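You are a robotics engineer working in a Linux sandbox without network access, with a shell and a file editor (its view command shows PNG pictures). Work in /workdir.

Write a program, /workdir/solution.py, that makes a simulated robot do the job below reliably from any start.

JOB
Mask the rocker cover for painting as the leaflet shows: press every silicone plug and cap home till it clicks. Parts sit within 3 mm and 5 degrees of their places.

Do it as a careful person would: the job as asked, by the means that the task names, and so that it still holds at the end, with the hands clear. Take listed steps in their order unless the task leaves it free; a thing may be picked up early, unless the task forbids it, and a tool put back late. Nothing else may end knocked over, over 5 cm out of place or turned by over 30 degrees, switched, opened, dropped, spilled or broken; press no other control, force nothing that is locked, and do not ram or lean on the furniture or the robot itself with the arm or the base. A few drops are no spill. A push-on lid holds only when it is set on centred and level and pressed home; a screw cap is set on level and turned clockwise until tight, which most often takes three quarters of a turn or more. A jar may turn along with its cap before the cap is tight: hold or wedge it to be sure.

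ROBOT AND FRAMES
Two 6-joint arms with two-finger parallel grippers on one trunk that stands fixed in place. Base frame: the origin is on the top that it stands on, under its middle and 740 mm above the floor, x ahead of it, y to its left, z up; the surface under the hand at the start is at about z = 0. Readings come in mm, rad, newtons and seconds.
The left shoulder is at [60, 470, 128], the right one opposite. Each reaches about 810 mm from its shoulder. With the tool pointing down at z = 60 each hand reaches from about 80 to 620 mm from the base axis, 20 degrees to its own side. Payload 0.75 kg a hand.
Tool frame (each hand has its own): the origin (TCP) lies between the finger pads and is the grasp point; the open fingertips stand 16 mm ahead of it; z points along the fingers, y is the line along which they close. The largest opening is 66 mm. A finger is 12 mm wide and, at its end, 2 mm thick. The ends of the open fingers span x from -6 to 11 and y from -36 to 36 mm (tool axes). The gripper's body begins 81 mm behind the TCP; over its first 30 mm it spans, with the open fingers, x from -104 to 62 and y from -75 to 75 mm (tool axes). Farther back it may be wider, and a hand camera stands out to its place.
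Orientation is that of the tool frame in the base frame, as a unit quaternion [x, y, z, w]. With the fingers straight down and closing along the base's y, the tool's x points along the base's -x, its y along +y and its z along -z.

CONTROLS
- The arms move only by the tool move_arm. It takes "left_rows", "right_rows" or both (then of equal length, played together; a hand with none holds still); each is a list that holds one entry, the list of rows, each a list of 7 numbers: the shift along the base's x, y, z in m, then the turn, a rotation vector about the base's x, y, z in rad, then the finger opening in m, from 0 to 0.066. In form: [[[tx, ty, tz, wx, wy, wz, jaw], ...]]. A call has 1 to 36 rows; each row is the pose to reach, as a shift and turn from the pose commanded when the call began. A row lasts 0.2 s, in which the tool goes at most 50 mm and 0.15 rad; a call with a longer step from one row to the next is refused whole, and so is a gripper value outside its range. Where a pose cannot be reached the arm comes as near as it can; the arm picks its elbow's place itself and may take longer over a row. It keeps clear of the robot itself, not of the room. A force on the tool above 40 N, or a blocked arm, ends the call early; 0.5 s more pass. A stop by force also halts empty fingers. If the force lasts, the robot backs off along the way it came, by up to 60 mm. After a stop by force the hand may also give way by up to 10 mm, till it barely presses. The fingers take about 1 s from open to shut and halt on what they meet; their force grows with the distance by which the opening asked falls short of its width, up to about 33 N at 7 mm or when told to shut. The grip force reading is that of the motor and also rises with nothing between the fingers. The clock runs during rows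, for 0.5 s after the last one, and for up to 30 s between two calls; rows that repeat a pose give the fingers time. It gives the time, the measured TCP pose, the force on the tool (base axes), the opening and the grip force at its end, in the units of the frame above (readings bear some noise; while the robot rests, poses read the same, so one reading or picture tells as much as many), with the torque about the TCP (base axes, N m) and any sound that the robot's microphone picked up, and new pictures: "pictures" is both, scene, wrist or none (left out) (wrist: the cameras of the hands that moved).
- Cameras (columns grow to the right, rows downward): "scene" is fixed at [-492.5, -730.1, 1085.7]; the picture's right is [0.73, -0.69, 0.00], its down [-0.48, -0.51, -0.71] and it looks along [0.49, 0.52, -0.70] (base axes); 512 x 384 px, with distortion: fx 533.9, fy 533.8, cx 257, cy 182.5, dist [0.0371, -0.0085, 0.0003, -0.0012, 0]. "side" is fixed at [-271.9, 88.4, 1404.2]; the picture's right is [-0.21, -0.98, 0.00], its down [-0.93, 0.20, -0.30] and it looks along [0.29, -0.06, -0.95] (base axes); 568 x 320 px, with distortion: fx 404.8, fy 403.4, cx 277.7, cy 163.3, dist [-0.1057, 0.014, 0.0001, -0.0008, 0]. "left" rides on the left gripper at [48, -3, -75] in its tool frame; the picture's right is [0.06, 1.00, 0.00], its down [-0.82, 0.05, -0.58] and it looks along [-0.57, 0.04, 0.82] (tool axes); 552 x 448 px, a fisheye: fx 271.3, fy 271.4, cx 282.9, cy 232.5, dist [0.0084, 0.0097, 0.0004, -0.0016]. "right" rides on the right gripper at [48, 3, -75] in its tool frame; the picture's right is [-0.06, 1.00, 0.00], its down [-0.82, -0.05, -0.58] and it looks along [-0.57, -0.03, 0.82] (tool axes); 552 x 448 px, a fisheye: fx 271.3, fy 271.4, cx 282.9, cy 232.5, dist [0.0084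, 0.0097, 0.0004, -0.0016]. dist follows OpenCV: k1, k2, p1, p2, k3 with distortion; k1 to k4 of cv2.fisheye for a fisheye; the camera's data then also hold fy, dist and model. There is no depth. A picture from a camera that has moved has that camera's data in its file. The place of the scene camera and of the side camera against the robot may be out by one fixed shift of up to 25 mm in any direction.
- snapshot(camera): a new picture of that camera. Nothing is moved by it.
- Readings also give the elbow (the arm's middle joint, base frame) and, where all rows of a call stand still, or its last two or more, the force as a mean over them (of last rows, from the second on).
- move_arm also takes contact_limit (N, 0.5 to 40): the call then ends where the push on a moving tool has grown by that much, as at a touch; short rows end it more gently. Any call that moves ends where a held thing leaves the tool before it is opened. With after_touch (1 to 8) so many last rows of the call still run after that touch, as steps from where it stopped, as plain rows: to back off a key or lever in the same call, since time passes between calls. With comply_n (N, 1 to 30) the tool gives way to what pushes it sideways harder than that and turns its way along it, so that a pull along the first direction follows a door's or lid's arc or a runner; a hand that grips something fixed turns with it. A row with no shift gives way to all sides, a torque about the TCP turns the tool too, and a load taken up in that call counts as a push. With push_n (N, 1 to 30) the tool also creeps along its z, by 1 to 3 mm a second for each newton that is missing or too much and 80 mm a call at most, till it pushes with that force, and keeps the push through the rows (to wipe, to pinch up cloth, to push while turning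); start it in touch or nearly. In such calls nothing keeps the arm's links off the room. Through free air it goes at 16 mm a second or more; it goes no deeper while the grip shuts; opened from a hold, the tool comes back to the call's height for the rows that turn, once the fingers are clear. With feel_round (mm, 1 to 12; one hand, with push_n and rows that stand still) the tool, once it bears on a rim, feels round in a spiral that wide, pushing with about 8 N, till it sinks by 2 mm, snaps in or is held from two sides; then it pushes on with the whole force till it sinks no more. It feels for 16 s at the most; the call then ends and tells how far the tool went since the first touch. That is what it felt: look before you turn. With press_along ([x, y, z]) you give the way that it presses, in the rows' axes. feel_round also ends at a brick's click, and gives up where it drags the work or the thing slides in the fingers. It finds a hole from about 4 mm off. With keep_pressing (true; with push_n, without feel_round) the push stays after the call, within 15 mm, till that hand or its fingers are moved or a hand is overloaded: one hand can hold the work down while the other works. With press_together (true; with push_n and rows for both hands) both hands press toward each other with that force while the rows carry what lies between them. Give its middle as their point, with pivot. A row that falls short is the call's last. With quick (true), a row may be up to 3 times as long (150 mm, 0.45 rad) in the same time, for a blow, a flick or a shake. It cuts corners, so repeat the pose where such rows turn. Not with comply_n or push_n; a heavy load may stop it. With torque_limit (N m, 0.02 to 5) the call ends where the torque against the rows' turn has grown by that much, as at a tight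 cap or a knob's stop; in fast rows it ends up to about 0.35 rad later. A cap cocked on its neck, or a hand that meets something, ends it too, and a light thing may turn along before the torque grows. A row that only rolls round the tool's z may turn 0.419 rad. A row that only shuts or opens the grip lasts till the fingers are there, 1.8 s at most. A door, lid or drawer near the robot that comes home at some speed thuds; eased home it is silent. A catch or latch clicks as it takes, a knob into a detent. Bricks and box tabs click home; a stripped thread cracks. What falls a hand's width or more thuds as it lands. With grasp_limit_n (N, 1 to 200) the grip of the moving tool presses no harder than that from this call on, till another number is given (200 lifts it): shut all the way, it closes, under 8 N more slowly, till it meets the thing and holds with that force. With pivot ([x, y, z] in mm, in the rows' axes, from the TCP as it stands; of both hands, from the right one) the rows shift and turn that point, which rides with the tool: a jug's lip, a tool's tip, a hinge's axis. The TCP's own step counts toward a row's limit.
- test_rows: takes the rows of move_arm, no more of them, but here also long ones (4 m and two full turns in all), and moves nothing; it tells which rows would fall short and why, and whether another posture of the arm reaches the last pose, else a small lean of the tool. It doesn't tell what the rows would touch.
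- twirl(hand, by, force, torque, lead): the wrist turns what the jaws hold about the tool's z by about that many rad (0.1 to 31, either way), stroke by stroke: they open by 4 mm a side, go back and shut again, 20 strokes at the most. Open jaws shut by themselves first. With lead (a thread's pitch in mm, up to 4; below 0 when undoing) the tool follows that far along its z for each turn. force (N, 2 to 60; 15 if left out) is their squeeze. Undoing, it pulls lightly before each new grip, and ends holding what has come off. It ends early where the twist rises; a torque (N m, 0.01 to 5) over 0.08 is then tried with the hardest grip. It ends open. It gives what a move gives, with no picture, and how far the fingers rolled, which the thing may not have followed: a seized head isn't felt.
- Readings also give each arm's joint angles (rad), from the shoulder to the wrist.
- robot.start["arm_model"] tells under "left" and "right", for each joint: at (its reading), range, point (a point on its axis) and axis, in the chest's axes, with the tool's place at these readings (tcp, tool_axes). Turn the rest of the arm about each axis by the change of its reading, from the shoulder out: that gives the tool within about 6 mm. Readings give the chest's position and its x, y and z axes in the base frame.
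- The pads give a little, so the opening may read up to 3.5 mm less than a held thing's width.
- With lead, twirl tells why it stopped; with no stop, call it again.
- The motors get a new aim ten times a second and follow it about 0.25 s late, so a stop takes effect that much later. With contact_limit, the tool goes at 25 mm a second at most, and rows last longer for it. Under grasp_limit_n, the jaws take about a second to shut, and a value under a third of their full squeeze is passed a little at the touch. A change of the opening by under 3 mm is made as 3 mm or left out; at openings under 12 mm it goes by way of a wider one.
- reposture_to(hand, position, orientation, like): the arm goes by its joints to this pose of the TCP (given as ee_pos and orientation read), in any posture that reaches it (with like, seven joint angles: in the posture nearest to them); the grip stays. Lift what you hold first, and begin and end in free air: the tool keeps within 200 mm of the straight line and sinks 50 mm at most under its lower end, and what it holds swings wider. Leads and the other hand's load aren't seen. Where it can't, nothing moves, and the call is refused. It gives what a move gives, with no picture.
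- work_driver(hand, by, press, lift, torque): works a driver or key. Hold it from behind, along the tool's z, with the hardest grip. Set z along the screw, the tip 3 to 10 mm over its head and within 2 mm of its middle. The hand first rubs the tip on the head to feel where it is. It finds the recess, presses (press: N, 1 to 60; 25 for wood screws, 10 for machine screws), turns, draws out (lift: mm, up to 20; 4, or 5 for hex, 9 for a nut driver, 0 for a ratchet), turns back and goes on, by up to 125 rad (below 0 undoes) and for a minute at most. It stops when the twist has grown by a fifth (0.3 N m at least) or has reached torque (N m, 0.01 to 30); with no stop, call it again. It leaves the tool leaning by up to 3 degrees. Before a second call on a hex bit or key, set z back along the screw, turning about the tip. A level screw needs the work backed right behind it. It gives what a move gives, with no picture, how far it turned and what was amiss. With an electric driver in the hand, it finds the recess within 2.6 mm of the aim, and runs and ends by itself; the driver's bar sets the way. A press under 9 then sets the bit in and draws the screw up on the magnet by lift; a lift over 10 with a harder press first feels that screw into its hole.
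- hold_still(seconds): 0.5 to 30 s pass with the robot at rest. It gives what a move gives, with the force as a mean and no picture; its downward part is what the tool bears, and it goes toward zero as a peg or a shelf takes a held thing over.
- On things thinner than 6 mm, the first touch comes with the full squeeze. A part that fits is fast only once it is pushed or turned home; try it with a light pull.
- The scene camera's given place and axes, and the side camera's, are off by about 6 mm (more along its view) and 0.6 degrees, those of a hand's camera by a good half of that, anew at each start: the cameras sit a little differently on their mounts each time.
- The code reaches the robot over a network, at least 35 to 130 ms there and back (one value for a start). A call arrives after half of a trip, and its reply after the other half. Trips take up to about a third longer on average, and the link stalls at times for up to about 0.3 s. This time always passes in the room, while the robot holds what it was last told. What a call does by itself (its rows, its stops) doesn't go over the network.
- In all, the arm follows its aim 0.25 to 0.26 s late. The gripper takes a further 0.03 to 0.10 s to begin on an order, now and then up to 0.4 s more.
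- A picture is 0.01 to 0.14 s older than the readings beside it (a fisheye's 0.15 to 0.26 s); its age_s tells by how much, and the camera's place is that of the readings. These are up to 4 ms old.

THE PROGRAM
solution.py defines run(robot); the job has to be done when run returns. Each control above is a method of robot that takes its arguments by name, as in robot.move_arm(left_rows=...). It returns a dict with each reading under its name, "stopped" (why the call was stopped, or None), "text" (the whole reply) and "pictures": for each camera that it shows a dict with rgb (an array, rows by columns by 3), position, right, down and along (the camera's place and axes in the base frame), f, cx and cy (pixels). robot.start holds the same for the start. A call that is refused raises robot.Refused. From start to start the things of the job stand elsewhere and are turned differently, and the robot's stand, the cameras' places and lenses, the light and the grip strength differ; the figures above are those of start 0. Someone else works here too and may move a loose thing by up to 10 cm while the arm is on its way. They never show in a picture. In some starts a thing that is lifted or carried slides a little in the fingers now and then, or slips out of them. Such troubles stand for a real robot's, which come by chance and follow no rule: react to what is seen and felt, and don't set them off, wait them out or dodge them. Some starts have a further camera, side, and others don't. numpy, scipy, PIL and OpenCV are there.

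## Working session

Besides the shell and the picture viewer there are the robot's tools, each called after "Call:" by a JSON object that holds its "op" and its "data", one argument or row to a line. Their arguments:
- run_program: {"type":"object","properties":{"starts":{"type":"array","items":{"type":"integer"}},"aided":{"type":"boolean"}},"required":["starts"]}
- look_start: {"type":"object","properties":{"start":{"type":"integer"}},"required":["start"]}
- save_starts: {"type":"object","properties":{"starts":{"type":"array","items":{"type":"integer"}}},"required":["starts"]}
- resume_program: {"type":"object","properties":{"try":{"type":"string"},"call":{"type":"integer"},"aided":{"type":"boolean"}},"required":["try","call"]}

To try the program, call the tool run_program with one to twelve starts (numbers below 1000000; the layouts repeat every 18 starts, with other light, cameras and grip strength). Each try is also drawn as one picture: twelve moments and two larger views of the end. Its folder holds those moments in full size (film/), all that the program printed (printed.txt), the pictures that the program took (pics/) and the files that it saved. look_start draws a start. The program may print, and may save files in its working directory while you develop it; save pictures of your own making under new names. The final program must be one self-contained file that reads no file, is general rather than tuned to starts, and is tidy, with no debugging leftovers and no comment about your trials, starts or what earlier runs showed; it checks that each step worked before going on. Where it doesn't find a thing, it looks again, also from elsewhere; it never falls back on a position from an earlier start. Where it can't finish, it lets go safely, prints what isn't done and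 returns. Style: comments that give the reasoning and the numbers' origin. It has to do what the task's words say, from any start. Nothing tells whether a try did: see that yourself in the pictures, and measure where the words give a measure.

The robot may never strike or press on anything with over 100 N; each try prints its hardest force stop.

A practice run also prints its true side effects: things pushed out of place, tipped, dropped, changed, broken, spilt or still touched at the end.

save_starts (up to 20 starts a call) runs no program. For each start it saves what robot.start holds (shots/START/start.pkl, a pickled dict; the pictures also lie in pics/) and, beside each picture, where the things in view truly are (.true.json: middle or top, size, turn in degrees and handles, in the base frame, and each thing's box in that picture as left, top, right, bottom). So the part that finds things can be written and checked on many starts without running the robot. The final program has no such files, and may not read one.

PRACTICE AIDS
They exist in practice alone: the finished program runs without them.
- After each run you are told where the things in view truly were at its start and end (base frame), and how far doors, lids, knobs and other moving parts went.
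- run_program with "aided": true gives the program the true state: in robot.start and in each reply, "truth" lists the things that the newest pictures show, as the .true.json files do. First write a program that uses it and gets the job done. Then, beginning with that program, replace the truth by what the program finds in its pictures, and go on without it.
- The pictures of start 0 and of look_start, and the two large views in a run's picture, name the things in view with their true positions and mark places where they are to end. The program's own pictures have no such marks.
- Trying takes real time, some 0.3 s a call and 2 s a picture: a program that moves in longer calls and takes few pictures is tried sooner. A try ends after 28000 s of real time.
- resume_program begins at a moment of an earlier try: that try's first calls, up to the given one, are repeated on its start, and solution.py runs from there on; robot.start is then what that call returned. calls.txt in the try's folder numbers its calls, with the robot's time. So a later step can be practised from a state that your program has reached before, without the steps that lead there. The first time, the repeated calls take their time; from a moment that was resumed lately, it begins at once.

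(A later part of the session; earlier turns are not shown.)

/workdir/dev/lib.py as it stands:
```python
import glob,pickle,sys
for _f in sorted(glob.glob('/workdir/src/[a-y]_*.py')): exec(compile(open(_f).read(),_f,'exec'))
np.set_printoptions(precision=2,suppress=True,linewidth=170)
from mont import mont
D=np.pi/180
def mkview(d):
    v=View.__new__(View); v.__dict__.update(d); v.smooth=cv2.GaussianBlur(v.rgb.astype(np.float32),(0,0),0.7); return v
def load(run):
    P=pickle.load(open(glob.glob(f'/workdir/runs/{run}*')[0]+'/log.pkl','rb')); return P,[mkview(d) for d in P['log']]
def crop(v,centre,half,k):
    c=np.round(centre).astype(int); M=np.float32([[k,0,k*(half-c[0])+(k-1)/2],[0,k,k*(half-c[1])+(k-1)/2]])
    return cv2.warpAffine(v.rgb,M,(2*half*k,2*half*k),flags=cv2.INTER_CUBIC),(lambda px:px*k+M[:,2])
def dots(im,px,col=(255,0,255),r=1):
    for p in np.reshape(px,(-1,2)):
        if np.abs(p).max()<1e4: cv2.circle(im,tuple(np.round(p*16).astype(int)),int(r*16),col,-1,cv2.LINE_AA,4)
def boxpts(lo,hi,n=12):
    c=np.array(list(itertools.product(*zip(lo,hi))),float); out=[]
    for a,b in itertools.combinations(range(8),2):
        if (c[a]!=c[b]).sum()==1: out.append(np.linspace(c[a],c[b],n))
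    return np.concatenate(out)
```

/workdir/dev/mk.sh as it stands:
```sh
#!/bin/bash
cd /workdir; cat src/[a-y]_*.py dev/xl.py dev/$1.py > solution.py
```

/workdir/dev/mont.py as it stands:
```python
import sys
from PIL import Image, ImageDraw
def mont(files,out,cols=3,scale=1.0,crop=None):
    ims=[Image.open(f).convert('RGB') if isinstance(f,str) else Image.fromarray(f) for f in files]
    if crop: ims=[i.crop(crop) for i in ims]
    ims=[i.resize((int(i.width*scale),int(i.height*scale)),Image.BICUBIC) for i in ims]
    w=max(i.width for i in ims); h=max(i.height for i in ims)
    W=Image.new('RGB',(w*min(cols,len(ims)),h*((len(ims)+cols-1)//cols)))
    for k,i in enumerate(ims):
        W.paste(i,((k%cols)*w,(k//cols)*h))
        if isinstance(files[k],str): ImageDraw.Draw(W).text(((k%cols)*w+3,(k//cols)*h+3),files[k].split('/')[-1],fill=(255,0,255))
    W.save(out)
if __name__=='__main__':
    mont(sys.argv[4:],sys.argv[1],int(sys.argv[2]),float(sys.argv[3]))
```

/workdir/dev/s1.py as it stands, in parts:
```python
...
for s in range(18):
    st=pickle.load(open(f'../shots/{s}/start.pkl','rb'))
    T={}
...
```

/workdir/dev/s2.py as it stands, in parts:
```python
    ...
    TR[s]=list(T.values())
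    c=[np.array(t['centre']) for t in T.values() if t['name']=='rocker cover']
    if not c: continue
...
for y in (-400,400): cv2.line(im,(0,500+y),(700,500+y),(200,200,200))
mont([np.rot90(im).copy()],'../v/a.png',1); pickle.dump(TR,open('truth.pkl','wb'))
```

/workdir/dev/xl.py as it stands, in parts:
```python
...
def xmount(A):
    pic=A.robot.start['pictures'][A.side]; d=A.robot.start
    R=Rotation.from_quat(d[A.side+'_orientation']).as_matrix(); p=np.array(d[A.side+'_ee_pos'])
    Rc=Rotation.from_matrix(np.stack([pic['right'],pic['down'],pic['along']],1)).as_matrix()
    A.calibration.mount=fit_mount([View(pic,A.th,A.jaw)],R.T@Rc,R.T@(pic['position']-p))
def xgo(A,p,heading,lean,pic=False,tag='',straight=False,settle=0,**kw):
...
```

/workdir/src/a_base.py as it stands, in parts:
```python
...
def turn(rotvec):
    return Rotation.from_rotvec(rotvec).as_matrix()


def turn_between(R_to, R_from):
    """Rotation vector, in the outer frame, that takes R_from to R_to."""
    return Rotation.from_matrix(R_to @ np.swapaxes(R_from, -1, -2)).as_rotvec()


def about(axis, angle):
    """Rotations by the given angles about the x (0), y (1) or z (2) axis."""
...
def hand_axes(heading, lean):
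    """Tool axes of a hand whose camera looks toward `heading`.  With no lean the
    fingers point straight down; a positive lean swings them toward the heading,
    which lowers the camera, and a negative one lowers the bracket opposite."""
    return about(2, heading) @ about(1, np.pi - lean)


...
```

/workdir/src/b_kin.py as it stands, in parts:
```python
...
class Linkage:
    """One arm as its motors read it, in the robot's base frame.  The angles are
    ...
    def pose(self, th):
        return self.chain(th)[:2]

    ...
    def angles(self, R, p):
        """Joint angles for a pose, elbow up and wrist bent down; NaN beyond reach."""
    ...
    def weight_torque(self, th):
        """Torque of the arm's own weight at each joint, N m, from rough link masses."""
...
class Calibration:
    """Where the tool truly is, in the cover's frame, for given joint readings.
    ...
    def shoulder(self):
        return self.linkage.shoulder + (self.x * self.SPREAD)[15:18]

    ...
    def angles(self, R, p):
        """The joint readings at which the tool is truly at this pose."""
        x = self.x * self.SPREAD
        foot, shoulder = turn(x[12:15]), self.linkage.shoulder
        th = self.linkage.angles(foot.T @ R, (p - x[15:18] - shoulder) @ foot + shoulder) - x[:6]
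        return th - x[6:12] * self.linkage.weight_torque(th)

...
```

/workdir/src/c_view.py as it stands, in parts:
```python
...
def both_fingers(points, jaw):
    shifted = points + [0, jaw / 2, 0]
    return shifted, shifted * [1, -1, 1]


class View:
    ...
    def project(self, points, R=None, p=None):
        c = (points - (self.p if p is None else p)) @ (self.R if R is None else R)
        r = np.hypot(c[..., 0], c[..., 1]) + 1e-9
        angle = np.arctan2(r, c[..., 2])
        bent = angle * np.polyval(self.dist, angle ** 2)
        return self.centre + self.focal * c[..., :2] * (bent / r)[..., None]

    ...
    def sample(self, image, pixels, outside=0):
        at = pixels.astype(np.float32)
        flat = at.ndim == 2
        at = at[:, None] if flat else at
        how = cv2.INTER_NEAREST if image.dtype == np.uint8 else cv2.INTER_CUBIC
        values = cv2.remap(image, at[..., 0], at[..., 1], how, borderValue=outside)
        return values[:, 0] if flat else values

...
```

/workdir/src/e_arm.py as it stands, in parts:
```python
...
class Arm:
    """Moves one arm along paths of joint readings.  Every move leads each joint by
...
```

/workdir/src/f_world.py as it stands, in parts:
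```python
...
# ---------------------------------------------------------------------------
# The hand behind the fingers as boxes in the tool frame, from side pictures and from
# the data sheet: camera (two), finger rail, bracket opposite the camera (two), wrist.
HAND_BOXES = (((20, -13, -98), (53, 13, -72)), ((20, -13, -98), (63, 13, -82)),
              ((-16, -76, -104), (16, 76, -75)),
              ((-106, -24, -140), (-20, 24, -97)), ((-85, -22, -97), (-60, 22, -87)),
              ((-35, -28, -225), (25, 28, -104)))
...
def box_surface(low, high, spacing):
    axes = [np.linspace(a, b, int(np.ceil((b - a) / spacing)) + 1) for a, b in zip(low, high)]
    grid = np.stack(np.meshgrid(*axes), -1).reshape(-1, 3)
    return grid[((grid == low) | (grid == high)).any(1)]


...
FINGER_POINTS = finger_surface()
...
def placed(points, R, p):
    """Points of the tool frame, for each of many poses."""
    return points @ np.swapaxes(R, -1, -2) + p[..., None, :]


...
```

View /workdir/v/a.png

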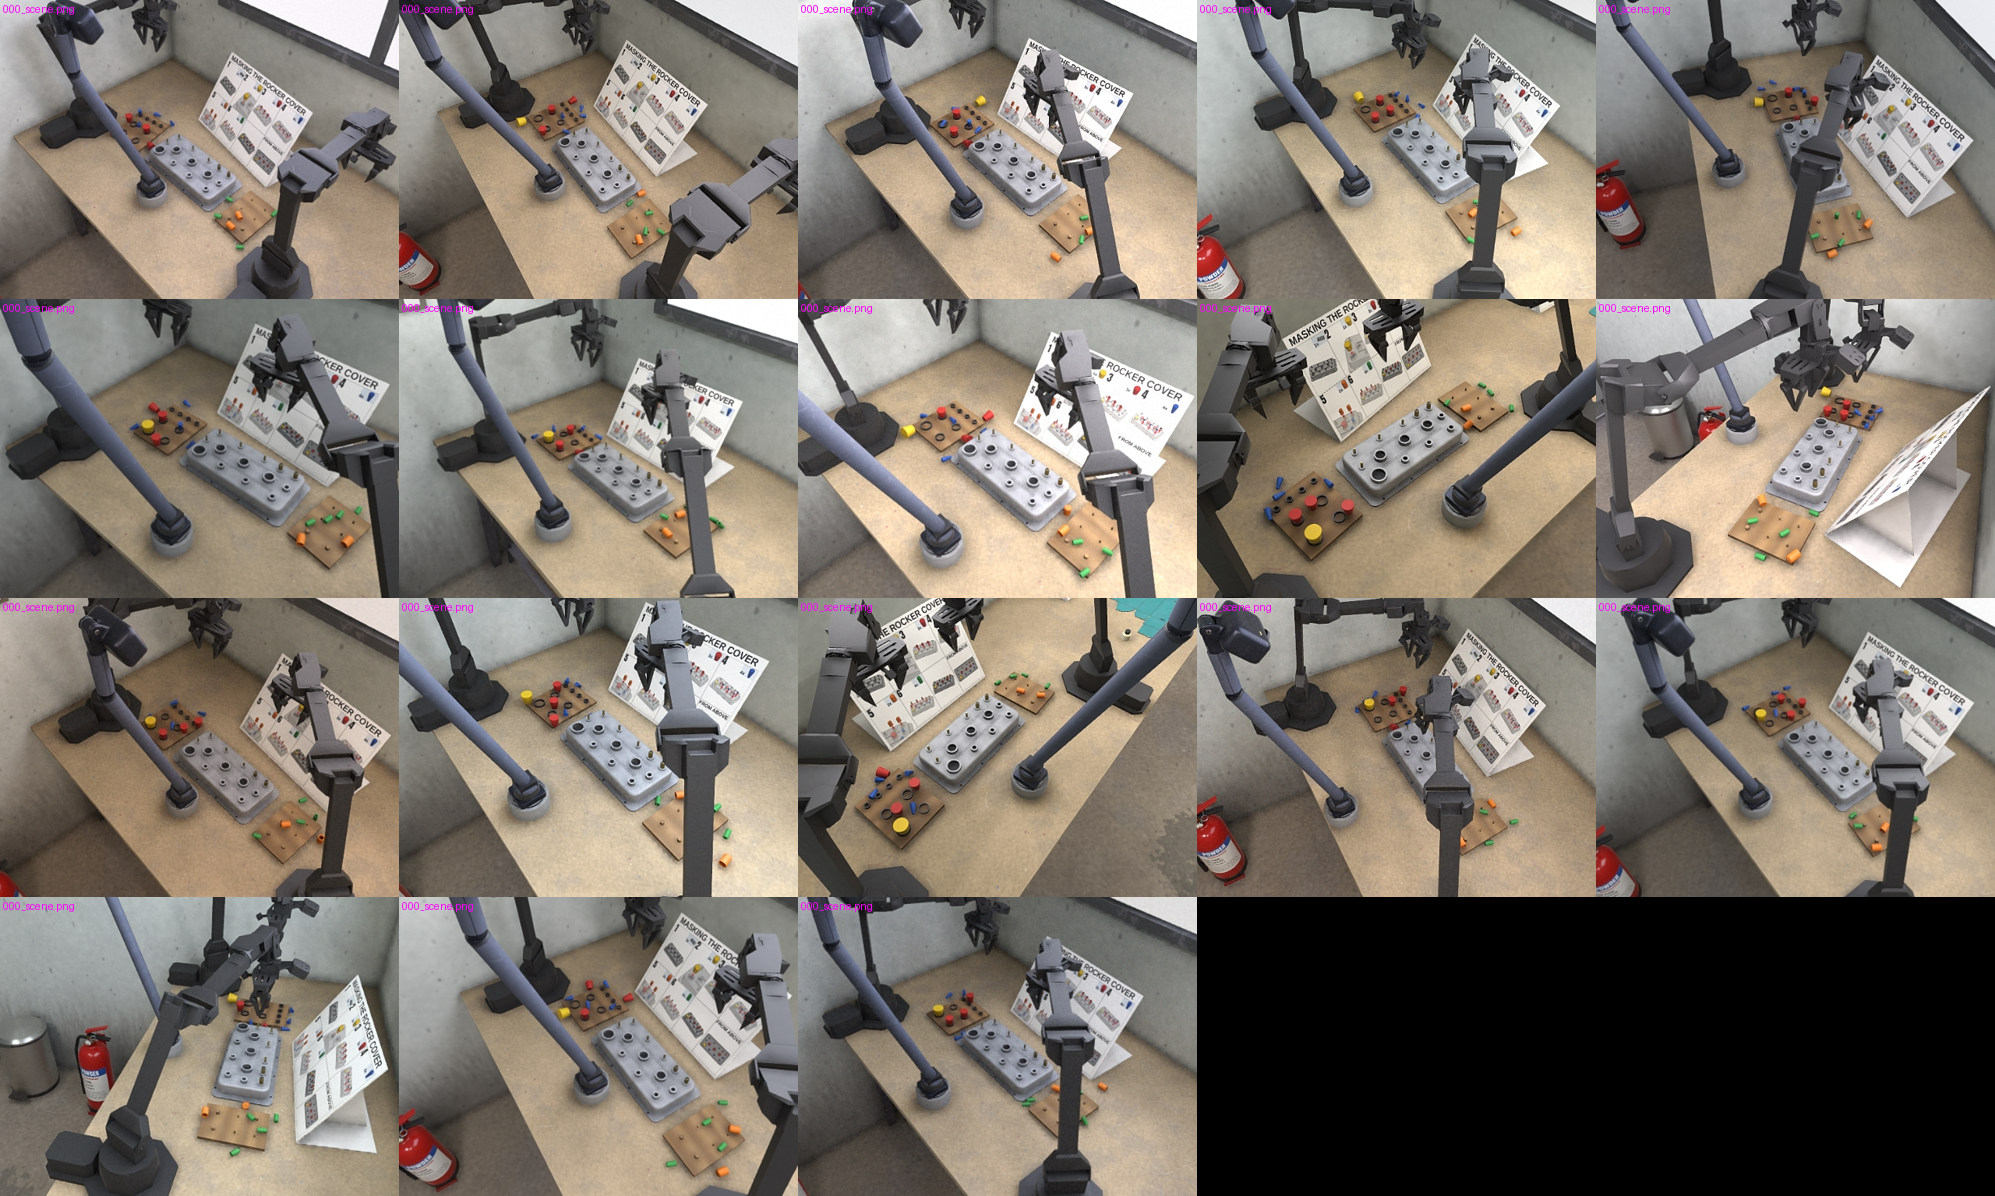

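```bash
cd /workdir/dev; cat > w1.py <<'E'
from lib import *
TR=pickle.load(open('truth.pkl','rb')); ims=[]
for s in range(18):
    st=pickle.load(open(f'../shots/{s}/start.pkl','rb'))
    c=[np.array(t['centre']) for t in TR[s] if t['name']=='rocker cover'][0]*[1,1,0]
    pic=st['pictures']['scene']
    xs=np.arange(650,-400,-2.5); ys=np.arange(800,-100,-2.5)
    P=np.stack(np.broadcast_arrays(xs[:,None],ys[None,:],0),-1)+c
    R=np.stack([pic['right'],pic['down'],pic['along']],1)
    px=cv2.projectPoints(((P-pic['position'])@R).reshape(-1,3),np.zeros(3),np.zeros(3),np.array([[pic['f'],0,pic['cx']],[0,pic['fy'],pic['cy']],[0,0,1.]]),np.array(pic['dist']))[0].reshape(P.shape[:2]+(2,)).astype(np.float32)
    im=cv2.remap(pic['rgb'],px[...,0],px[...,1],cv2.INTER_LINEAR)
    f=lambda x,y:(int((800-y)/2.5),int((650-x)/2.5))
    cv2.rectangle(im,f(86,170),f(-86,-170),(255,0,255))
    for y in (600,700): cv2.line(im,f(650,y),f(-400,y),(0,255,0))
    for x in (400,500): cv2.line(im,f(x,800),f(x,-100),(0,255,0))
    cv2.putText(im,f'{s} {c[:2]}',(5,15),0,0.5,(255,255,0)); ims.append(im)
mont(ims,'../v/a.png',6,0.9)
E
python w1.py
```

```text
Traceback (most recent call last):
  File "/workdir/dev/w1.py", line 5, in <module>
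    c=[np.array(t['centre']) for t in TR[s] if t['name']=='rocker cover'][0]*[1,1,0]
      ~~~~~~~~~~~~~~~~~~~~~~~~~~~~~~~~~~~~~~~~~~~~~~~~~~~~~~~~~~~~~~~~~~~^^^
IndexError: list index out of range
```

View /workdir/v/a.png

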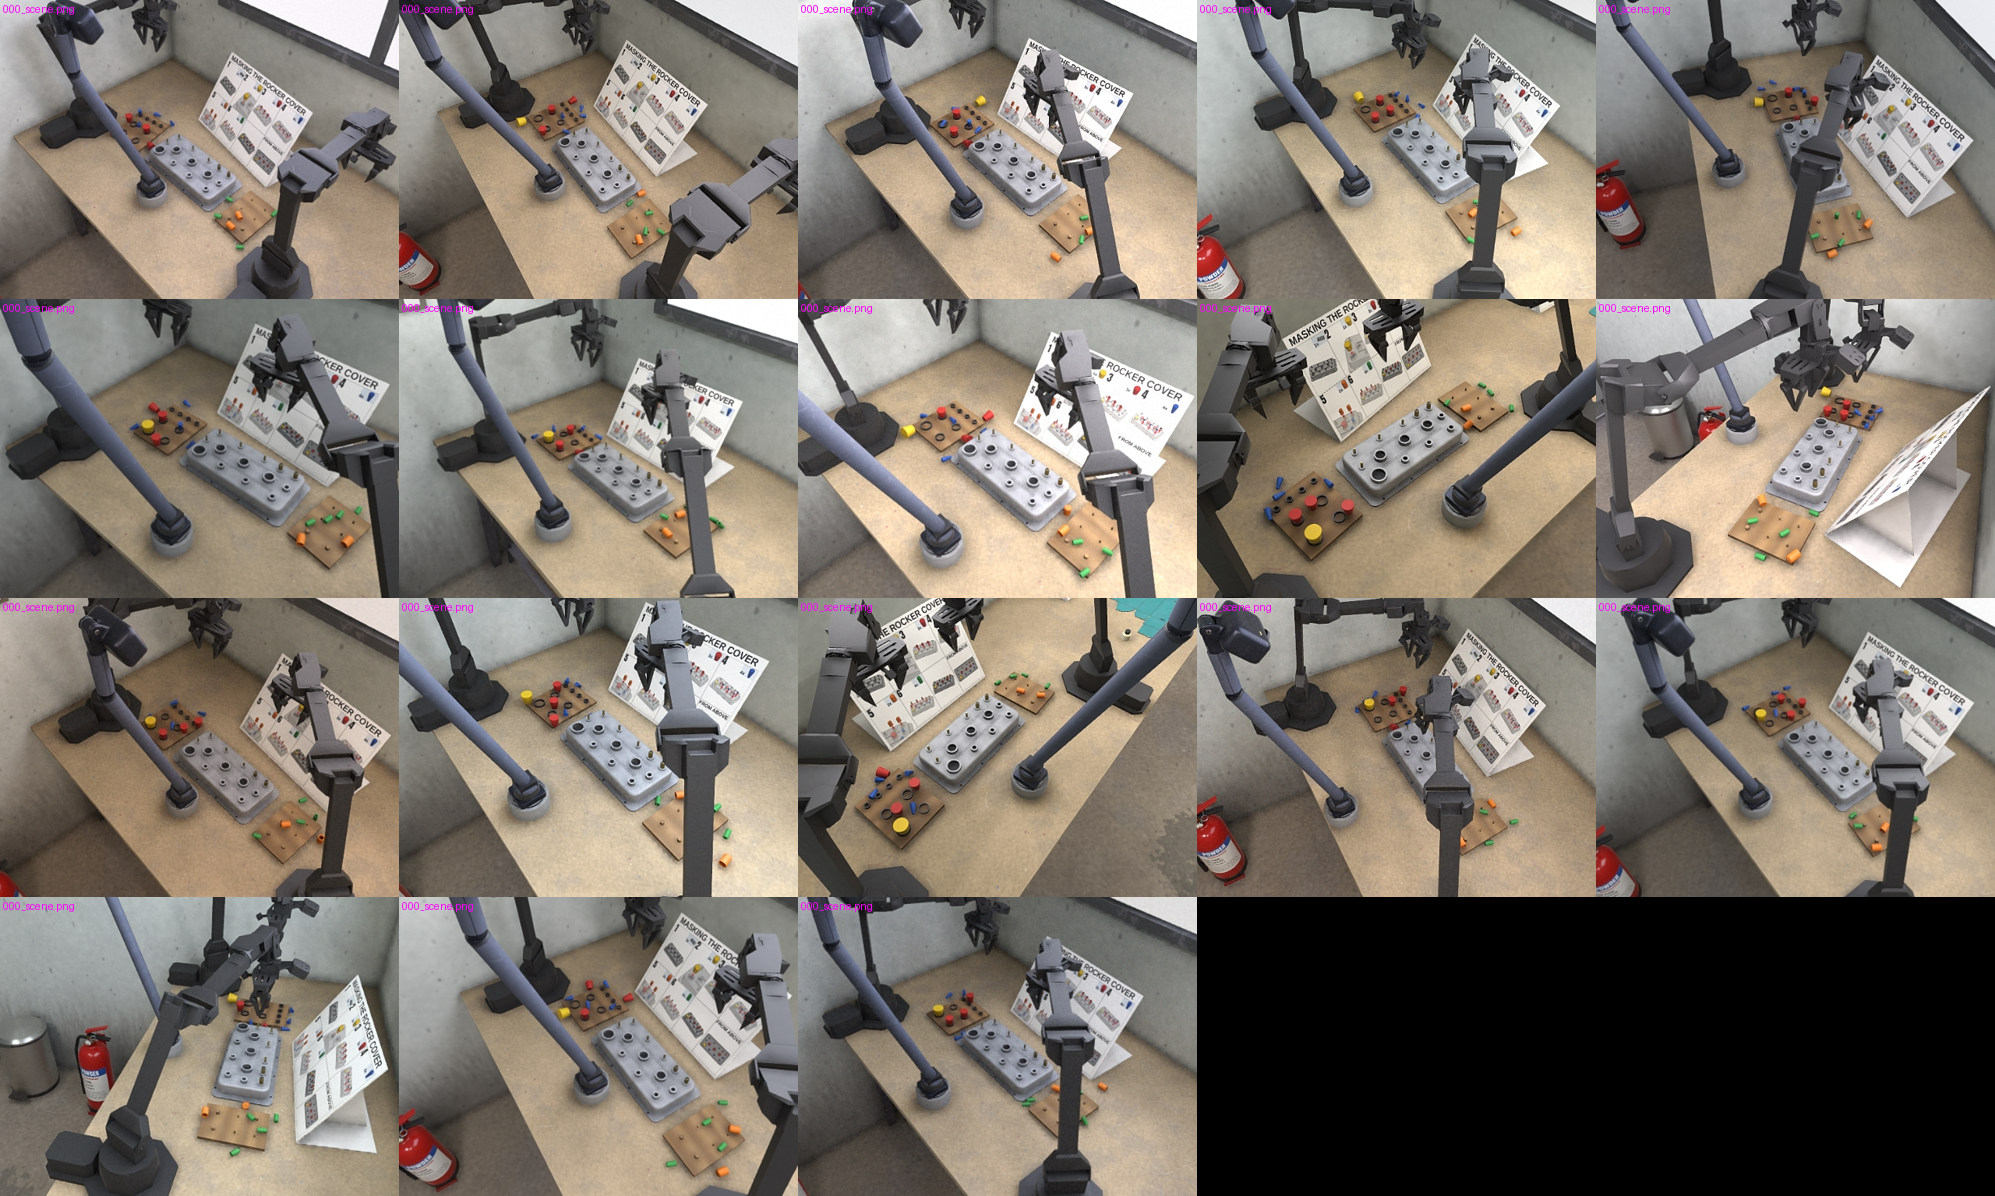

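```bash
cd /workdir/dev; sed -i "s/    c=\[np.array(t\['centre'\]) for t in TR\[s\] if t\['name'\]=='rocker cover'\]\[0\]\*\[1,1,0\]/    c=[np.array(t['centre']) for t in TR[s] if t['name']=='rocker cover']\n    if not c: continue\n    c=c[0]*[1,1,0]/" w1.py; python w1.py && echo ok
```

```text
ok
```

View /workdir/v/a.png

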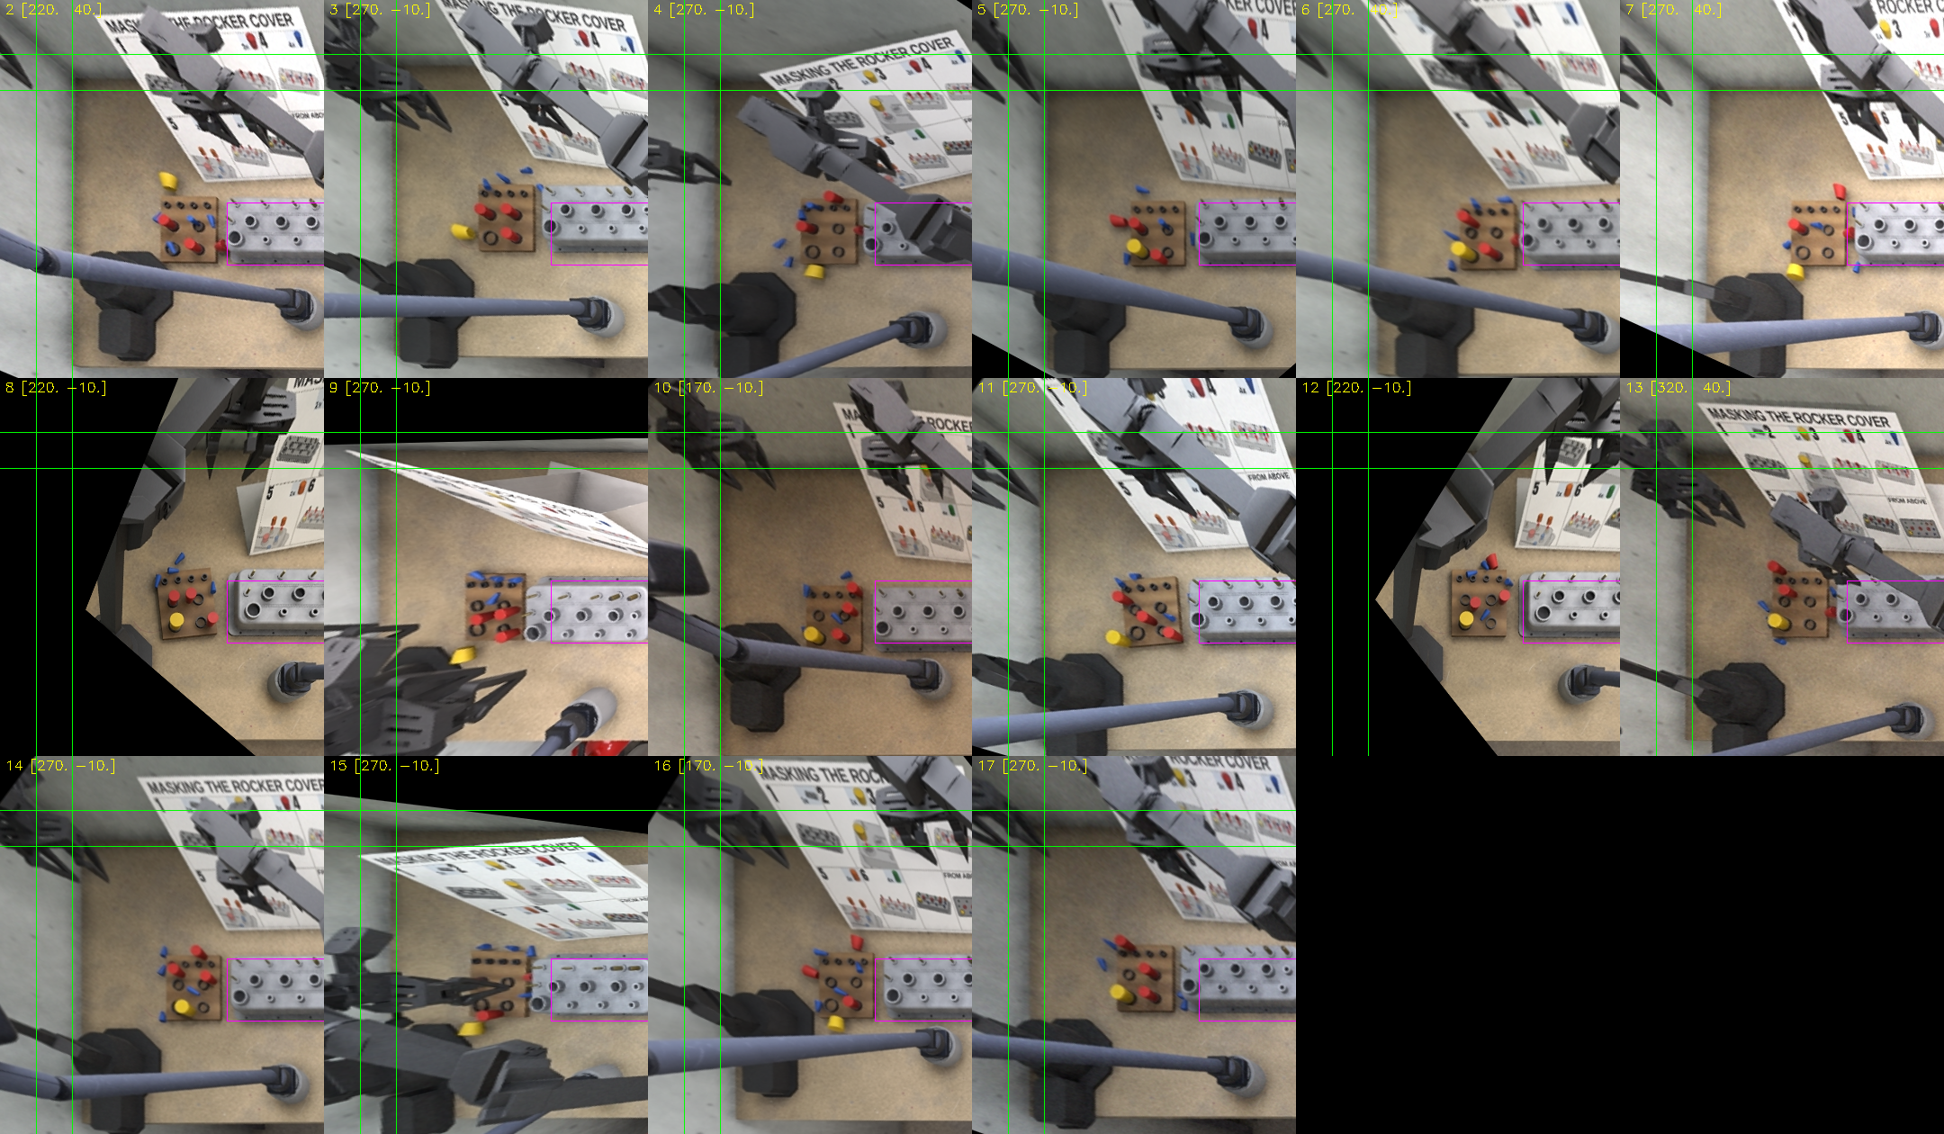

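```bash
cd /workdir/dev; cat > w2.py <<'E'
from lib import *
import json
ims=[]
for run in ('015_start0','015_start10'):
    P,V=load(run)
    for v in V:
        if v.side=='left' and v.tag=='survey' or (v.side=='left' and v.tag=='first' and v.tracked):
            xs=np.arange(500,-300,-2.); ys=np.arange(700,-100,-2.)
            G=np.stack(np.broadcast_arrays(xs[:,None],ys[None,:],0.),-1)
            im=v.sample(v.rgb,v.project(G)); f=lambda x,y:(int((700-y)/2),int((500-x)/2))
            for y in (600,): cv2.line(im,f(500,y),f(400,y),(0,255,0)); cv2.line(im,f(100,y),f(0,y),(0,255,0))
            cv2.line(im,f(430,700),f(430,550),(0,255,0)); ims.append(im)
    lk=Linkage(P['start']['arm_model']['left'],P['start']['chest position']); cal=Calibration(lk); cal.__dict__.update(P['cal']['left']); cal.linkage=lk
    x=cal.x*cal.SPREAD; print(run,x[:6]/D,x[6:12]/D,x[12:15]/D,x[15:18],lk.upper,lk.fore,lk.hand,lk.limits.T)
    st=P['start']; pic=st['pictures']['left']; R=Rotation.from_quat(st['left_orientation']).as_matrix(); Rm=R.T@np.stack([pic['right'],pic['down'],pic['along']],1); pm=R.T@(np.array(pic['position'])-st['left_ee_pos'])
    for f in sorted(glob.glob(f'../runs/{run}/pics/*left.json')):
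        j=json.load(open(f)); Rc=np.stack([j['right'],j['down'],j['along']],1); Rt=Rc@Rm.T; th=lk.angles(Rt,np.array(j['position'])-Rt@pm)
        if th[1]<-0.1:
            t=th+x[:6]+x[6:12]*lk.weight_torque(th); c=turn(x[12:15])@about(2,t[0])@about(1,t[1])@[0,0,300.]+cal.shoulder()
            print(f[-14:],th,'corner',c,'yaw',t[0]+x[14])
mont(ims,'../v/a.png',5,0.95)
E
python w2.py
cat > e13.py <<'E'
import re
def run(robot):
    L=Arm(robot,'left'); R=Arm(robot,'right'); out=[]
    for A,s in ((R,-1),(L,1)): xgo(A,[280,420*s,250],0,0,straight=True,hold=0)
    xgo(L,[260,150,200],-40,0,straight=True,hold=0)
    R0,p0=L.linkage.pose(L.th)
    for z in (60,130,220,320):
      for y in (-60,0,60,120):
        for h,l in ((0,0),(-45,0),(-90,0),(-135,0),(-180,0),(-90,40),(-90,-30)):
            Rt=hand_axes(h*D,l*D); xs=np.arange(300,29,-8.)
            rows=[[*((np.array([x,y,z])-p0)/1000),*turn_between(Rt,R0),0.066] for x in xs]
            try: t=robot.test_rows(left_rows=[rows])['text']
            except robot.Refused as e: t='REFUSED '+str(e)
            out.append((z,y,h,l,t))
    pickle.dump(out,open('probe.pkl','wb')); print(out[3],out[30])
E
./mk.sh e13
```

```text
015_start0 [-0.    0.45 -0.24  0.16 -0.05 -0.29] [ 0.   -0.02 -0.01  0.55  0.22  0.  ] [-0.06 -0.03 -0.02] [-170.39   11.66    1.33] [ 59.59   0.   299.99] 299.94721951721334 199.70792405025247 [[-3.05 -1.82  0.03 -3.05 -1.83 -3.05]
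 [ 3.05  1.22  3.11  3.05  2.2   3.05]]
/000_left.json [-0.62 -0.24  1.5   0.    1.9  -0.62] corner [-167.57  522.84  421.03] yaw -0.6230640145064807
/019_left.json [-0.7  -0.19  2.01 -0.01  1.33 -0.69] corner [-152.82  517.68  424.21] yaw -0.7029960586214822
/020_left.json [-0.95 -0.39  2.2   0.    1.33 -0.95] corner [-175.77  572.94  407.6 ] yaw -0.9493870322112788
/022_left.json [-0.95 -0.39  2.22 -0.03  1.35 -0.97] corner [-175.29  573.2   407.62] yaw -0.9542135343070753
/023_left.json [-0.91 -0.39  2.26 -0.03  1.37 -0.48] corner [-180.06  571.42  407.05] yaw -0.9108087709267049
/024_left.json [-1.05 -0.36  2.16 -0.02  1.33  0.31] corner [-162.    570.81  411.16] yaw -1.046430621220566
015_start10 [ 0.02  0.13 -0.11 -0.85  0.52 -1.17] [ 0.   -0.    0.04  0.26  0.35  0.  ] [-0.07  0.02  0.33] [-167.2    11.54    1.91] [ 59.56  -0.   300.05] 299.9888496081229 199.70864339890727 [[-3.05 -1.82  0.03 -3.05 -1.83 -3.05]
 [ 3.05  1.22  3.11  3.05  2.2   3.05]]
/019_left.json [-0.72 -0.21  2.02 -0.    1.32 -0.69] corner [-153.23  522.12  423.56] yaw -0.7172054010409562
/020_left.json [-0.96 -0.39  2.2   0.01  1.34 -0.95] corner [-173.5   575.15  407.11] yaw -0.9522481903120626
/022_left.json [-0.96 -0.39  2.21 -0.02  1.35 -0.96] corner [-172.92  575.43  407.15] yaw -0.9578316264428712
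/023_left.json [-0.93 -0.4   2.25 -0.01  1.36 -0.59] corner [-177.02  573.86  406.68] yaw -0.9209177996942134
/024_left.json [-1.06 -0.36  2.17 -0.    1.33  0.37] corner [-159.19  574.49  410.36] yaw -1.0585520998469522
/026_left.json [-1.22 -0.11  1.94  0.02  1.31  0.2 ] corner [-118.57  512.54  428.08] yaw -1.2129610670436894
```

View /workdir/v/a.png

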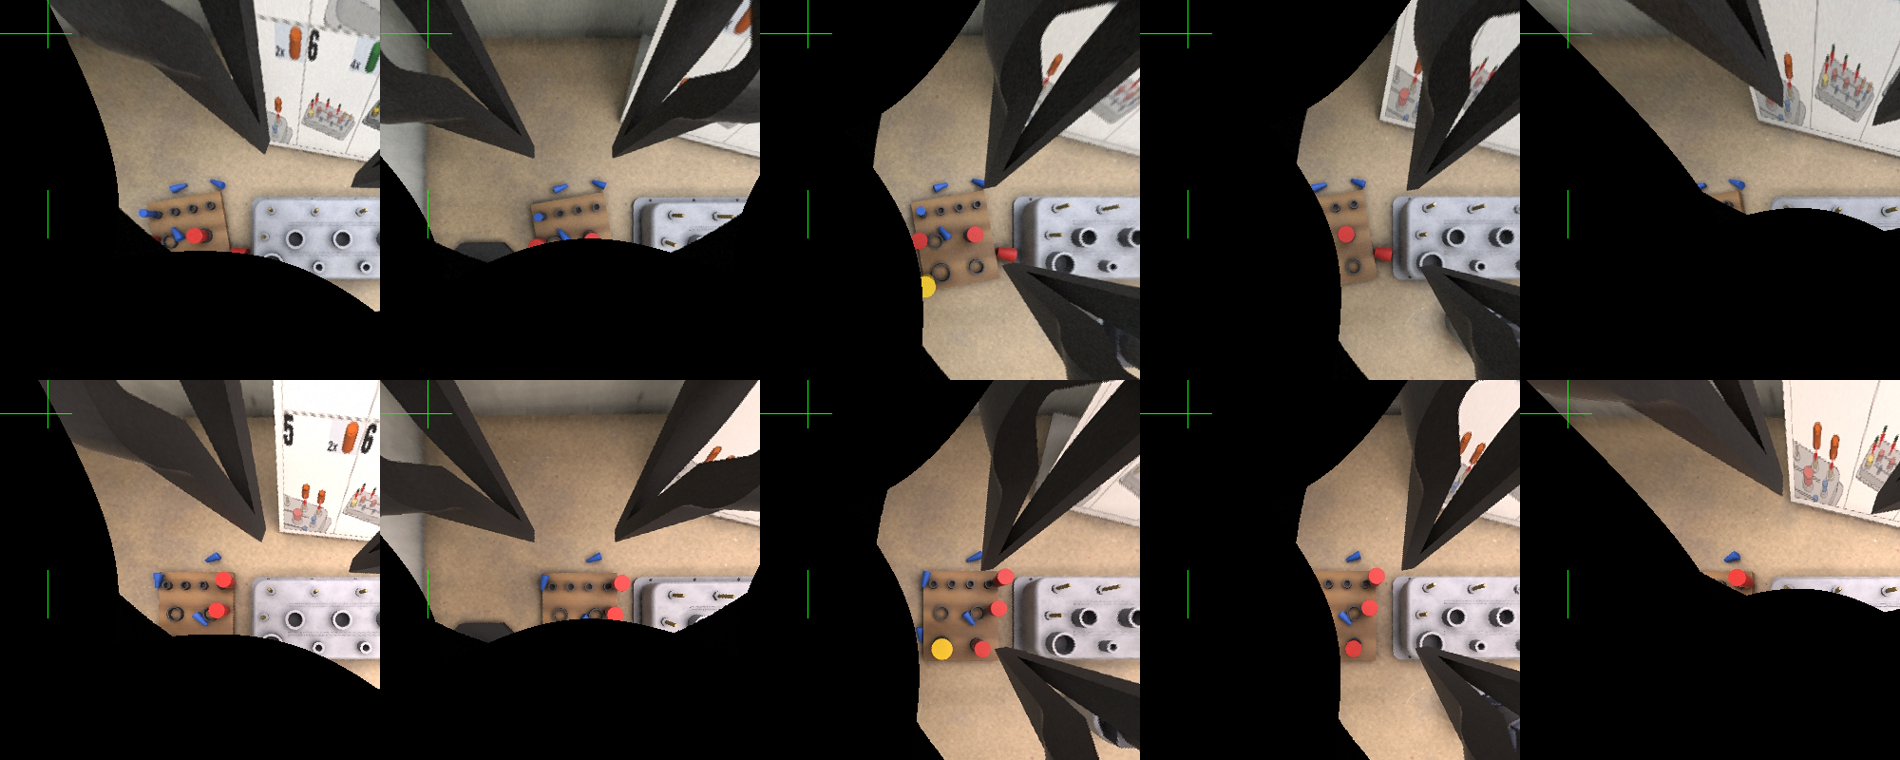

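Call:
{"op": "run_program", "data": {
  "starts": [0]
}}

```text
start 0: the program ran to its end; ended at 23 s after 115 calls; force stops 0; side effects: none; picture: runs/016_start0/film.png
truly, at the start (base frame, mm): yellow filler plug middle [85.0, 337.0, 28.0], turned 65.0 degrees; red well plug middle [139.0, 182.0, 12.0], turned 165.0 degrees; red well plug middle [165.0, 347.0, 28.0], turned -156.0 degrees; red well plug middle [175.0, 250.0, 28.0], turned -80.0 degrees; blue thread plug middle [217.0, 345.0, 27.0], turned -80.0 degrees; blue thread plug middle [284.0, 231.0, 6.0], turned -59.0 degrees; blue thread plug middle [180.0, 303.0, 18.0], turned -14.0 degrees; blue thread plug middle [276.0, 310.0, 6.0], turned -158.0 degrees; orange stub cap middle [140.0, -262.0, 21.0], turned -1.0 degrees; orange stub cap middle [94.0, -271.0, 21.0], turned -27.0 degrees; green stud cap middle [172.0, -190.0, 9.0], turned 47.0 degrees; green stud cap middle [68.0, -335.0, 6.0], turned -137.0 degrees; green stud cap middle [93.0, -215.0, 18.0], turned -154.0 degrees; green stud cap middle [228.0, -332.0, 18.0], turned -85.0 degrees; plug board middle [165.0, 281.0, 10.0], turned -80.0 degrees; cap board middle [165.0, -273.0, 11.0], turned -90.0 degrees
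truly, at the end (base frame, mm): yellow filler plug middle [85.0, 337.0, 28.0], turned 65.0 degrees; red well plug middle [139.0, 182.0, 12.0], turned 165.0 degrees; red well plug middle [165.0, 347.0, 28.0], turned -156.0 degrees; red well plug middle [175.0, 250.0, 28.0], turned -80.0 degrees; blue thread plug middle [217.0, 345.0, 27.0], turned -80.0 degrees; blue thread plug middle [284.0, 231.0, 6.0], turned -59.0 degrees; blue thread plug middle [180.0, 303.0, 18.0], turned -14.0 degrees; blue thread plug middle [276.0, 310.0, 6.0], turned -158.0 degrees; orange stub cap middle [140.0, -262.0, 21.0], turned -1.0 degrees; orange stub cap middle [94.0, -271.0, 21.0], turned -27.0 degrees; green stud cap middle [172.0, -190.0, 9.0], turned 47.0 degrees; green stud cap middle [68.0, -335.0, 6.0], turned -137.0 degrees; green stud cap middle [93.0, -215.0, 18.0], turned -154.0 degrees; green stud cap middle [228.0, -332.0, 18.0], turned -85.0 degrees; plug board middle [165.0, 281.0, 10.0], turned -80.0 degrees; rocker cover middle [170.0, -10.0, 34.0], turned -90.0 degrees
 right t 1.8 to [ 280. -420.  250.] err [2.76 1.65 2.01] [-0.08 -0.17 -0.24] dth [  6.09   8.95 -13.51  -2.     1.97  10.09] F [8.7 1.2 4.3] w 65.9 None []
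 left t 3.7 to [280. 420. 250.] err [0.93 2.02 0.36] [-0.25  0.19  0.09] dth [14.04  3.24 -3.64 -5.    2.81 12.04] F [ 4.9 -2.2  4. ] w 65.9 None []
 left t 6.5 to [260. 150. 200.] err [-2.84 -0.67 -3.58] [ 0.26 -0.04  0.16] dth [ -8.94   0.21  11.73   3.    -8.54 -12.08] F [-5.1  8.7 -3.9] w 65.9 None []
(60, -60, -135, 0, "left hand would fall short: row 17, 18, 19, 20, 21, 22, 23, 24, 25, 26, 27, 28, 29, 30, 31, 32, 33, 34 (row 17: the arm would meet the robot's body; short by 9.0 mm and 0.0 rad; no clear posture reaches the last pose from here)") (130, -60, -90, 0, 'left hand would fall short: row 1, 2, 3, 17, 18, 19, 20, 21, 22, 23, 24, 25, 26, 27, 28, 29, 30, 31, 32, 33, 34 (row 1: the arm is stretched; short by 16.0 mm and 0.052 rad; no clear posture reaches the last pose from here)')
```

```bash
cd /workdir/dev; cat > w3.py <<'E'
from lib import *
import re
O=pickle.load(open('../runs/016_start0/probe.pkl','rb'))
xs=np.arange(300,29,-8.)
names=['cam1','cam2','rail','br1','br2','wrist','fing']
S=[box_surface(l,h,5) for l,h in HAND_BOXES]+[np.concatenate(both_fingers(FINGER_POINTS,66))]
for z,y,h,l,t in O:
    m=re.search(r'fall short: row ([\d, ]+) \(',t)
    if not m: print(z,y,h,l,t[:60]); continue
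    rows=[int(a) for a in m.group(1).split(',')]; k=34
    if 34 not in rows: print(z,y,h,l,'end ok',rows); continue
    while k-1 in rows: k-=1
    x=xs[k-1]+4; R=hand_axes(h*D,l*D); p=np.array([x,y,z]); d=[]
    for s in S:
        q=placed(s,R,p); r=np.hypot(q[:,0],q[:,1]); i=r.argmin(); d.append((r[i],q[i]))
    i=np.argmin([a for a,b in d]); print(z,y,h,l,'x',x,names[i],'%.0f'%d[i][0],np.round(d[i][1]), 'body' in t)
E
python w3.py
```

```text
60 -60 0 0 x 184.0 cam2 130 [121. -47. 158.] True
60 -60 -45 0 x 184.0 cam2 133 [130. -25. 158.] True
60 -60 -90 0 x 176.0 rail 109 [100. -44. 164.] True
60 -60 -135 0 x 176.0 rail 112 [111. -18. 140.] True
60 -60 -180 0 x 176.0 br1 79 [ 70. -36. 200.] True
60 -60 -90 40 x 152.0 rail 76 [ 76.   0. 114.] True
60 -60 -90 -30 x 304.0 rail 243 [228. -84. 133.] False
60 0 0 0 x 168.0 cam2 105 [105.   0. 158.] True
60 0 -45 0 x 168.0 fing 108 [106. -23. 108.] True
60 0 -90 0 x 168.0 rail 92 [ 92.  -2. 164.] True
60 0 -135 0 x 168.0 br1 96 [ 76. -58. 200.] True
60 0 -180 0 x 168.0 br1 62 [ 62.  -0. 200.] True
60 0 -90 40 x 136.0 rail 70 [ 60.  36. 128.] True
60 0 -90 -30 x 184.0 rail 111 [108. -24. 133.] False
60 60 0 0 x 160.0 cam2 108 [ 97.  47. 158.] True
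60 60 -45 0 x 152.0 rail 89 [ 87.  18. 164.] True
60 60 -90 0 x 152.0 rail 88 [ 76.  44. 164.] True
60 60 -135 0 x 152.0 br1 60 [ 60.   2. 200.] True
60 60 -180 0 x 152.0 br1 58 [ 46.  36. 200.] True
60 60 -90 40 x 120.0 fing 90 [ 62.  66. 101.] True
60 60 -90 -30 x 176.0 rail 100 [100.   1. 140.] True
60 120 0 0 x 144.0 fing 131 [116.  60. 108.] True
60 120 -45 0 x 136.0 rail 105 [ 74.  74. 164.] True
60 120 -90 0 x 136.0 br1 113 [112.  14. 200.] True
60 120 -135 0 x 136.0 br1 75 [ 54.  52. 200.] True
60 120 -180 0 x 136.0 br1 101 [ 30.  96. 200.] True
60 120 -90 40 x 104.0 fing 126 [ 69. 106.  49.] True
60 120 -90 -30 x 160.0 rail 100 [ 84.  54. 142.] True
130 -60 0 0 x 184.0 cam2 130 [121. -47. 228.] False
130 -60 -45 0 x 184.0 cam2 133 [130. -25. 228.] False
130 -60 -90 0 x 176.0 rail 109 [100. -44. 234.] False
130 -60 -135 0 x 176.0 rail 112 [111. -18. 210.] False
130 -60 -180 0 x 176.0 br1 79 [ 70. -36. 270.] False
130 -60 -90 40 x 152.0 rail 76 [ 76.   0. 184.] True
130 -60 -90 -30 x 304.0 rail 243 [228. -84. 203.] False
130 0 0 0 x 168.0 cam2 105 [105.   0. 228.] True
130 0 -45 0 x 168.0 fing 108 [106. -23. 178.] True
130 0 -90 0 x 168.0 rail 92 [ 92.  -2. 234.] True
130 0 -135 0 x 168.0 br1 96 [ 76. -58. 270.] True
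130 0 -180 0 x 168.0 br1 62 [ 62.  -0. 270.] True
130 0 -90 40 x 136.0 rail 70 [ 60.  36. 198.] True
130 0 -90 -30 x 304.0 rail 229 [228. -24. 203.] False
130 60 0 0 x 160.0 cam2 108 [ 97.  47. 228.] True
130 60 -45 0 x 152.0 rail 89 [ 87.  18. 234.] True
130 60 -90 0 x 152.0 rail 88 [ 76.  44. 234.] True
130 60 -135 0 x 152.0 br1 60 [ 60.   2. 270.] True
130 60 -180 0 x 152.0 br1 58 [ 46.  36. 270.] True
130 60 -90 40 x 120.0 fing 90 [ 62.  66. 171.] True
130 60 -90 -30 x 176.0 rail 100 [100.   1. 210.] True
130 120 0 0 x 144.0 fing 131 [116.  60. 178.] True
130 120 -45 0 x 136.0 rail 105 [ 74.  74. 234.] True
130 120 -90 0 x 136.0 br1 113 [112.  14. 270.] True
130 120 -135 0 x 136.0 br1 75 [ 54.  52. 270.] True
130 120 -180 0 x 136.0 br1 101 [ 30.  96. 270.] True
130 120 -90 40 x 104.0 fing 126 [ 69. 106. 119.] True
130 120 -90 -30 x 160.0 rail 100 [ 84.  54. 212.] True
220 -60 0 0 x 304.0 cam2 246 [241. -47. 318.] False
220 -60 -45 0 x 304.0 cam2 251 [250. -25. 318.] False
220 -60 -90 0 x 304.0 rail 232 [228. -44. 324.] False
220 -60 -135 0 x 304.0 rail 240 [239. -18. 300.] False
220 -60 -180 0 x 304.0 br1 201 [198. -36. 360.] False
220 -60 -90 40 x 152.0 rail 76 [ 76.   0. 274.] True
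220 -60 -90 -30 x 304.0 rail 243 [228. -84. 293.] False
220 0 0 0 x 168.0 cam2 105 [105.   0. 318.] True
220 0 -45 0 x 168.0 fing 108 [106. -23. 268.] True
220 0 -90 0 x 168.0 rail 92 [ 92.  -2. 324.] True
220 0 -135 0 x 168.0 br1 96 [ 76. -58. 360.] True
220 0 -180 0 x 168.0 br1 62 [ 62.  -0. 360.] True
220 0 -90 40 x 136.0 rail 70 [ 60.  36. 288.] True
220 0 -90 -30 x 304.0 rail 229 [228. -24. 293.] False
220 60 0 0 x 160.0 cam2 108 [ 97.  47. 318.] True
220 60 -45 0 x 152.0 rail 89 [ 87.  18. 324.] True
220 60 -90 0 x 152.0 rail 88 [ 76.  44. 324.] True
220 60 -135 0 x 152.0 br1 60 [ 60.   2. 360.] True
220 60 -180 0 x 152.0 br1 58 [ 46.  36. 360.] True
220 60 -90 40 x 120.0 fing 90 [ 62.  66. 261.] True
220 60 -90 -30 x 304.0 rail 228 [228.   1. 300.] False
220 120 0 0 x 144.0 fing 131 [116.  60. 268.] True
220 120 -45 0 x 136.0 rail 105 [ 74.  74. 324.] True
220 120 -90 0 x 136.0 br1 113 [112.  14. 360.] True
220 120 -135 0 x 136.0 br1 75 [ 54.  52. 360.] True
220 120 -180 0 x 136.0 br1 101 [ 30.  96. 360.] True
220 120 -90 40 x 104.0 fing 126 [ 69. 106. 209.] True
220 120 -90 -30 x 160.0 rail 100 [ 84.  54. 302.] True
320 -60 0 0 x 304.0 cam2 246 [241. -47. 418.] False
320 -60 -45 0 x 304.0 cam2 251 [250. -25. 418.] False
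320 -60 -90 0 x 304.0 rail 232 [228. -44. 424.] False
320 -60 -135 0 x 304.0 rail 240 [239. -18. 400.] False
320 -60 -180 0 x 304.0 br1 201 [198. -36. 460.] False
320 -60 -90 40 x 152.0 rail 76 [ 76.   0. 374.] True
320 -60 -90 -30 x 304.0 rail 243 [228. -84. 393.] False
320 0 0 0 x 304.0 cam2 241 [241.   0. 418.] False
320 0 -45 0 x 304.0 rail 243 [239. -42. 424.] False
320 0 -90 0 x 304.0 rail 228 [228.  -2. 424.] False
320 0 -135 0 x 304.0 br1 220 [212. -58. 460.] False
320 0 -180 0 x 304.0 br1 198 [198.  -0. 460.] False
320 0 -90 40 x 136.0 rail 70 [ 60.  36. 388.] True
320 0 -90 -30 x 304.0 rail 229 [228. -24. 393.] False
320 60 0 0 x 160.0 cam2 108 [ 97.  47. 418.] False
320 60 -45 0 x 152.0 rail 89 [ 87.  18. 424.] False
320 60 -90 0 x 152.0 rail 88 [ 76.  44. 424.] False
320 60 -135 0 x 152.0 br1 60 [ 60.   2. 460.] False
320 60 -180 0 x 152.0 br1 58 [ 46.  36. 460.] False
320 60 -90 40 x 120.0 fing 90 [ 62.  66. 361.] True
320 60 -90 -30 x 304.0 rail 228 [228.   1. 400.] False
320 120 0 0 x 144.0 fing 131 [116.  60. 368.] True
320 120 -45 0 x 136.0 rail 105 [ 74.  74. 424.] True
320 120 -90 0 x 136.0 br1 113 [112.  14. 460.] True
320 120 -135 0 x 136.0 br1 75 [ 54.  52. 460.] True
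320 120 -180 0 x 136.0 br1 101 [ 30.  96. 460.] True
320 120 -90 40 x 104.0 fing 126 [ 69. 106. 309.] True
320 120 -90 -30 x 304.0 rail 234 [228.  54. 402.] False
```

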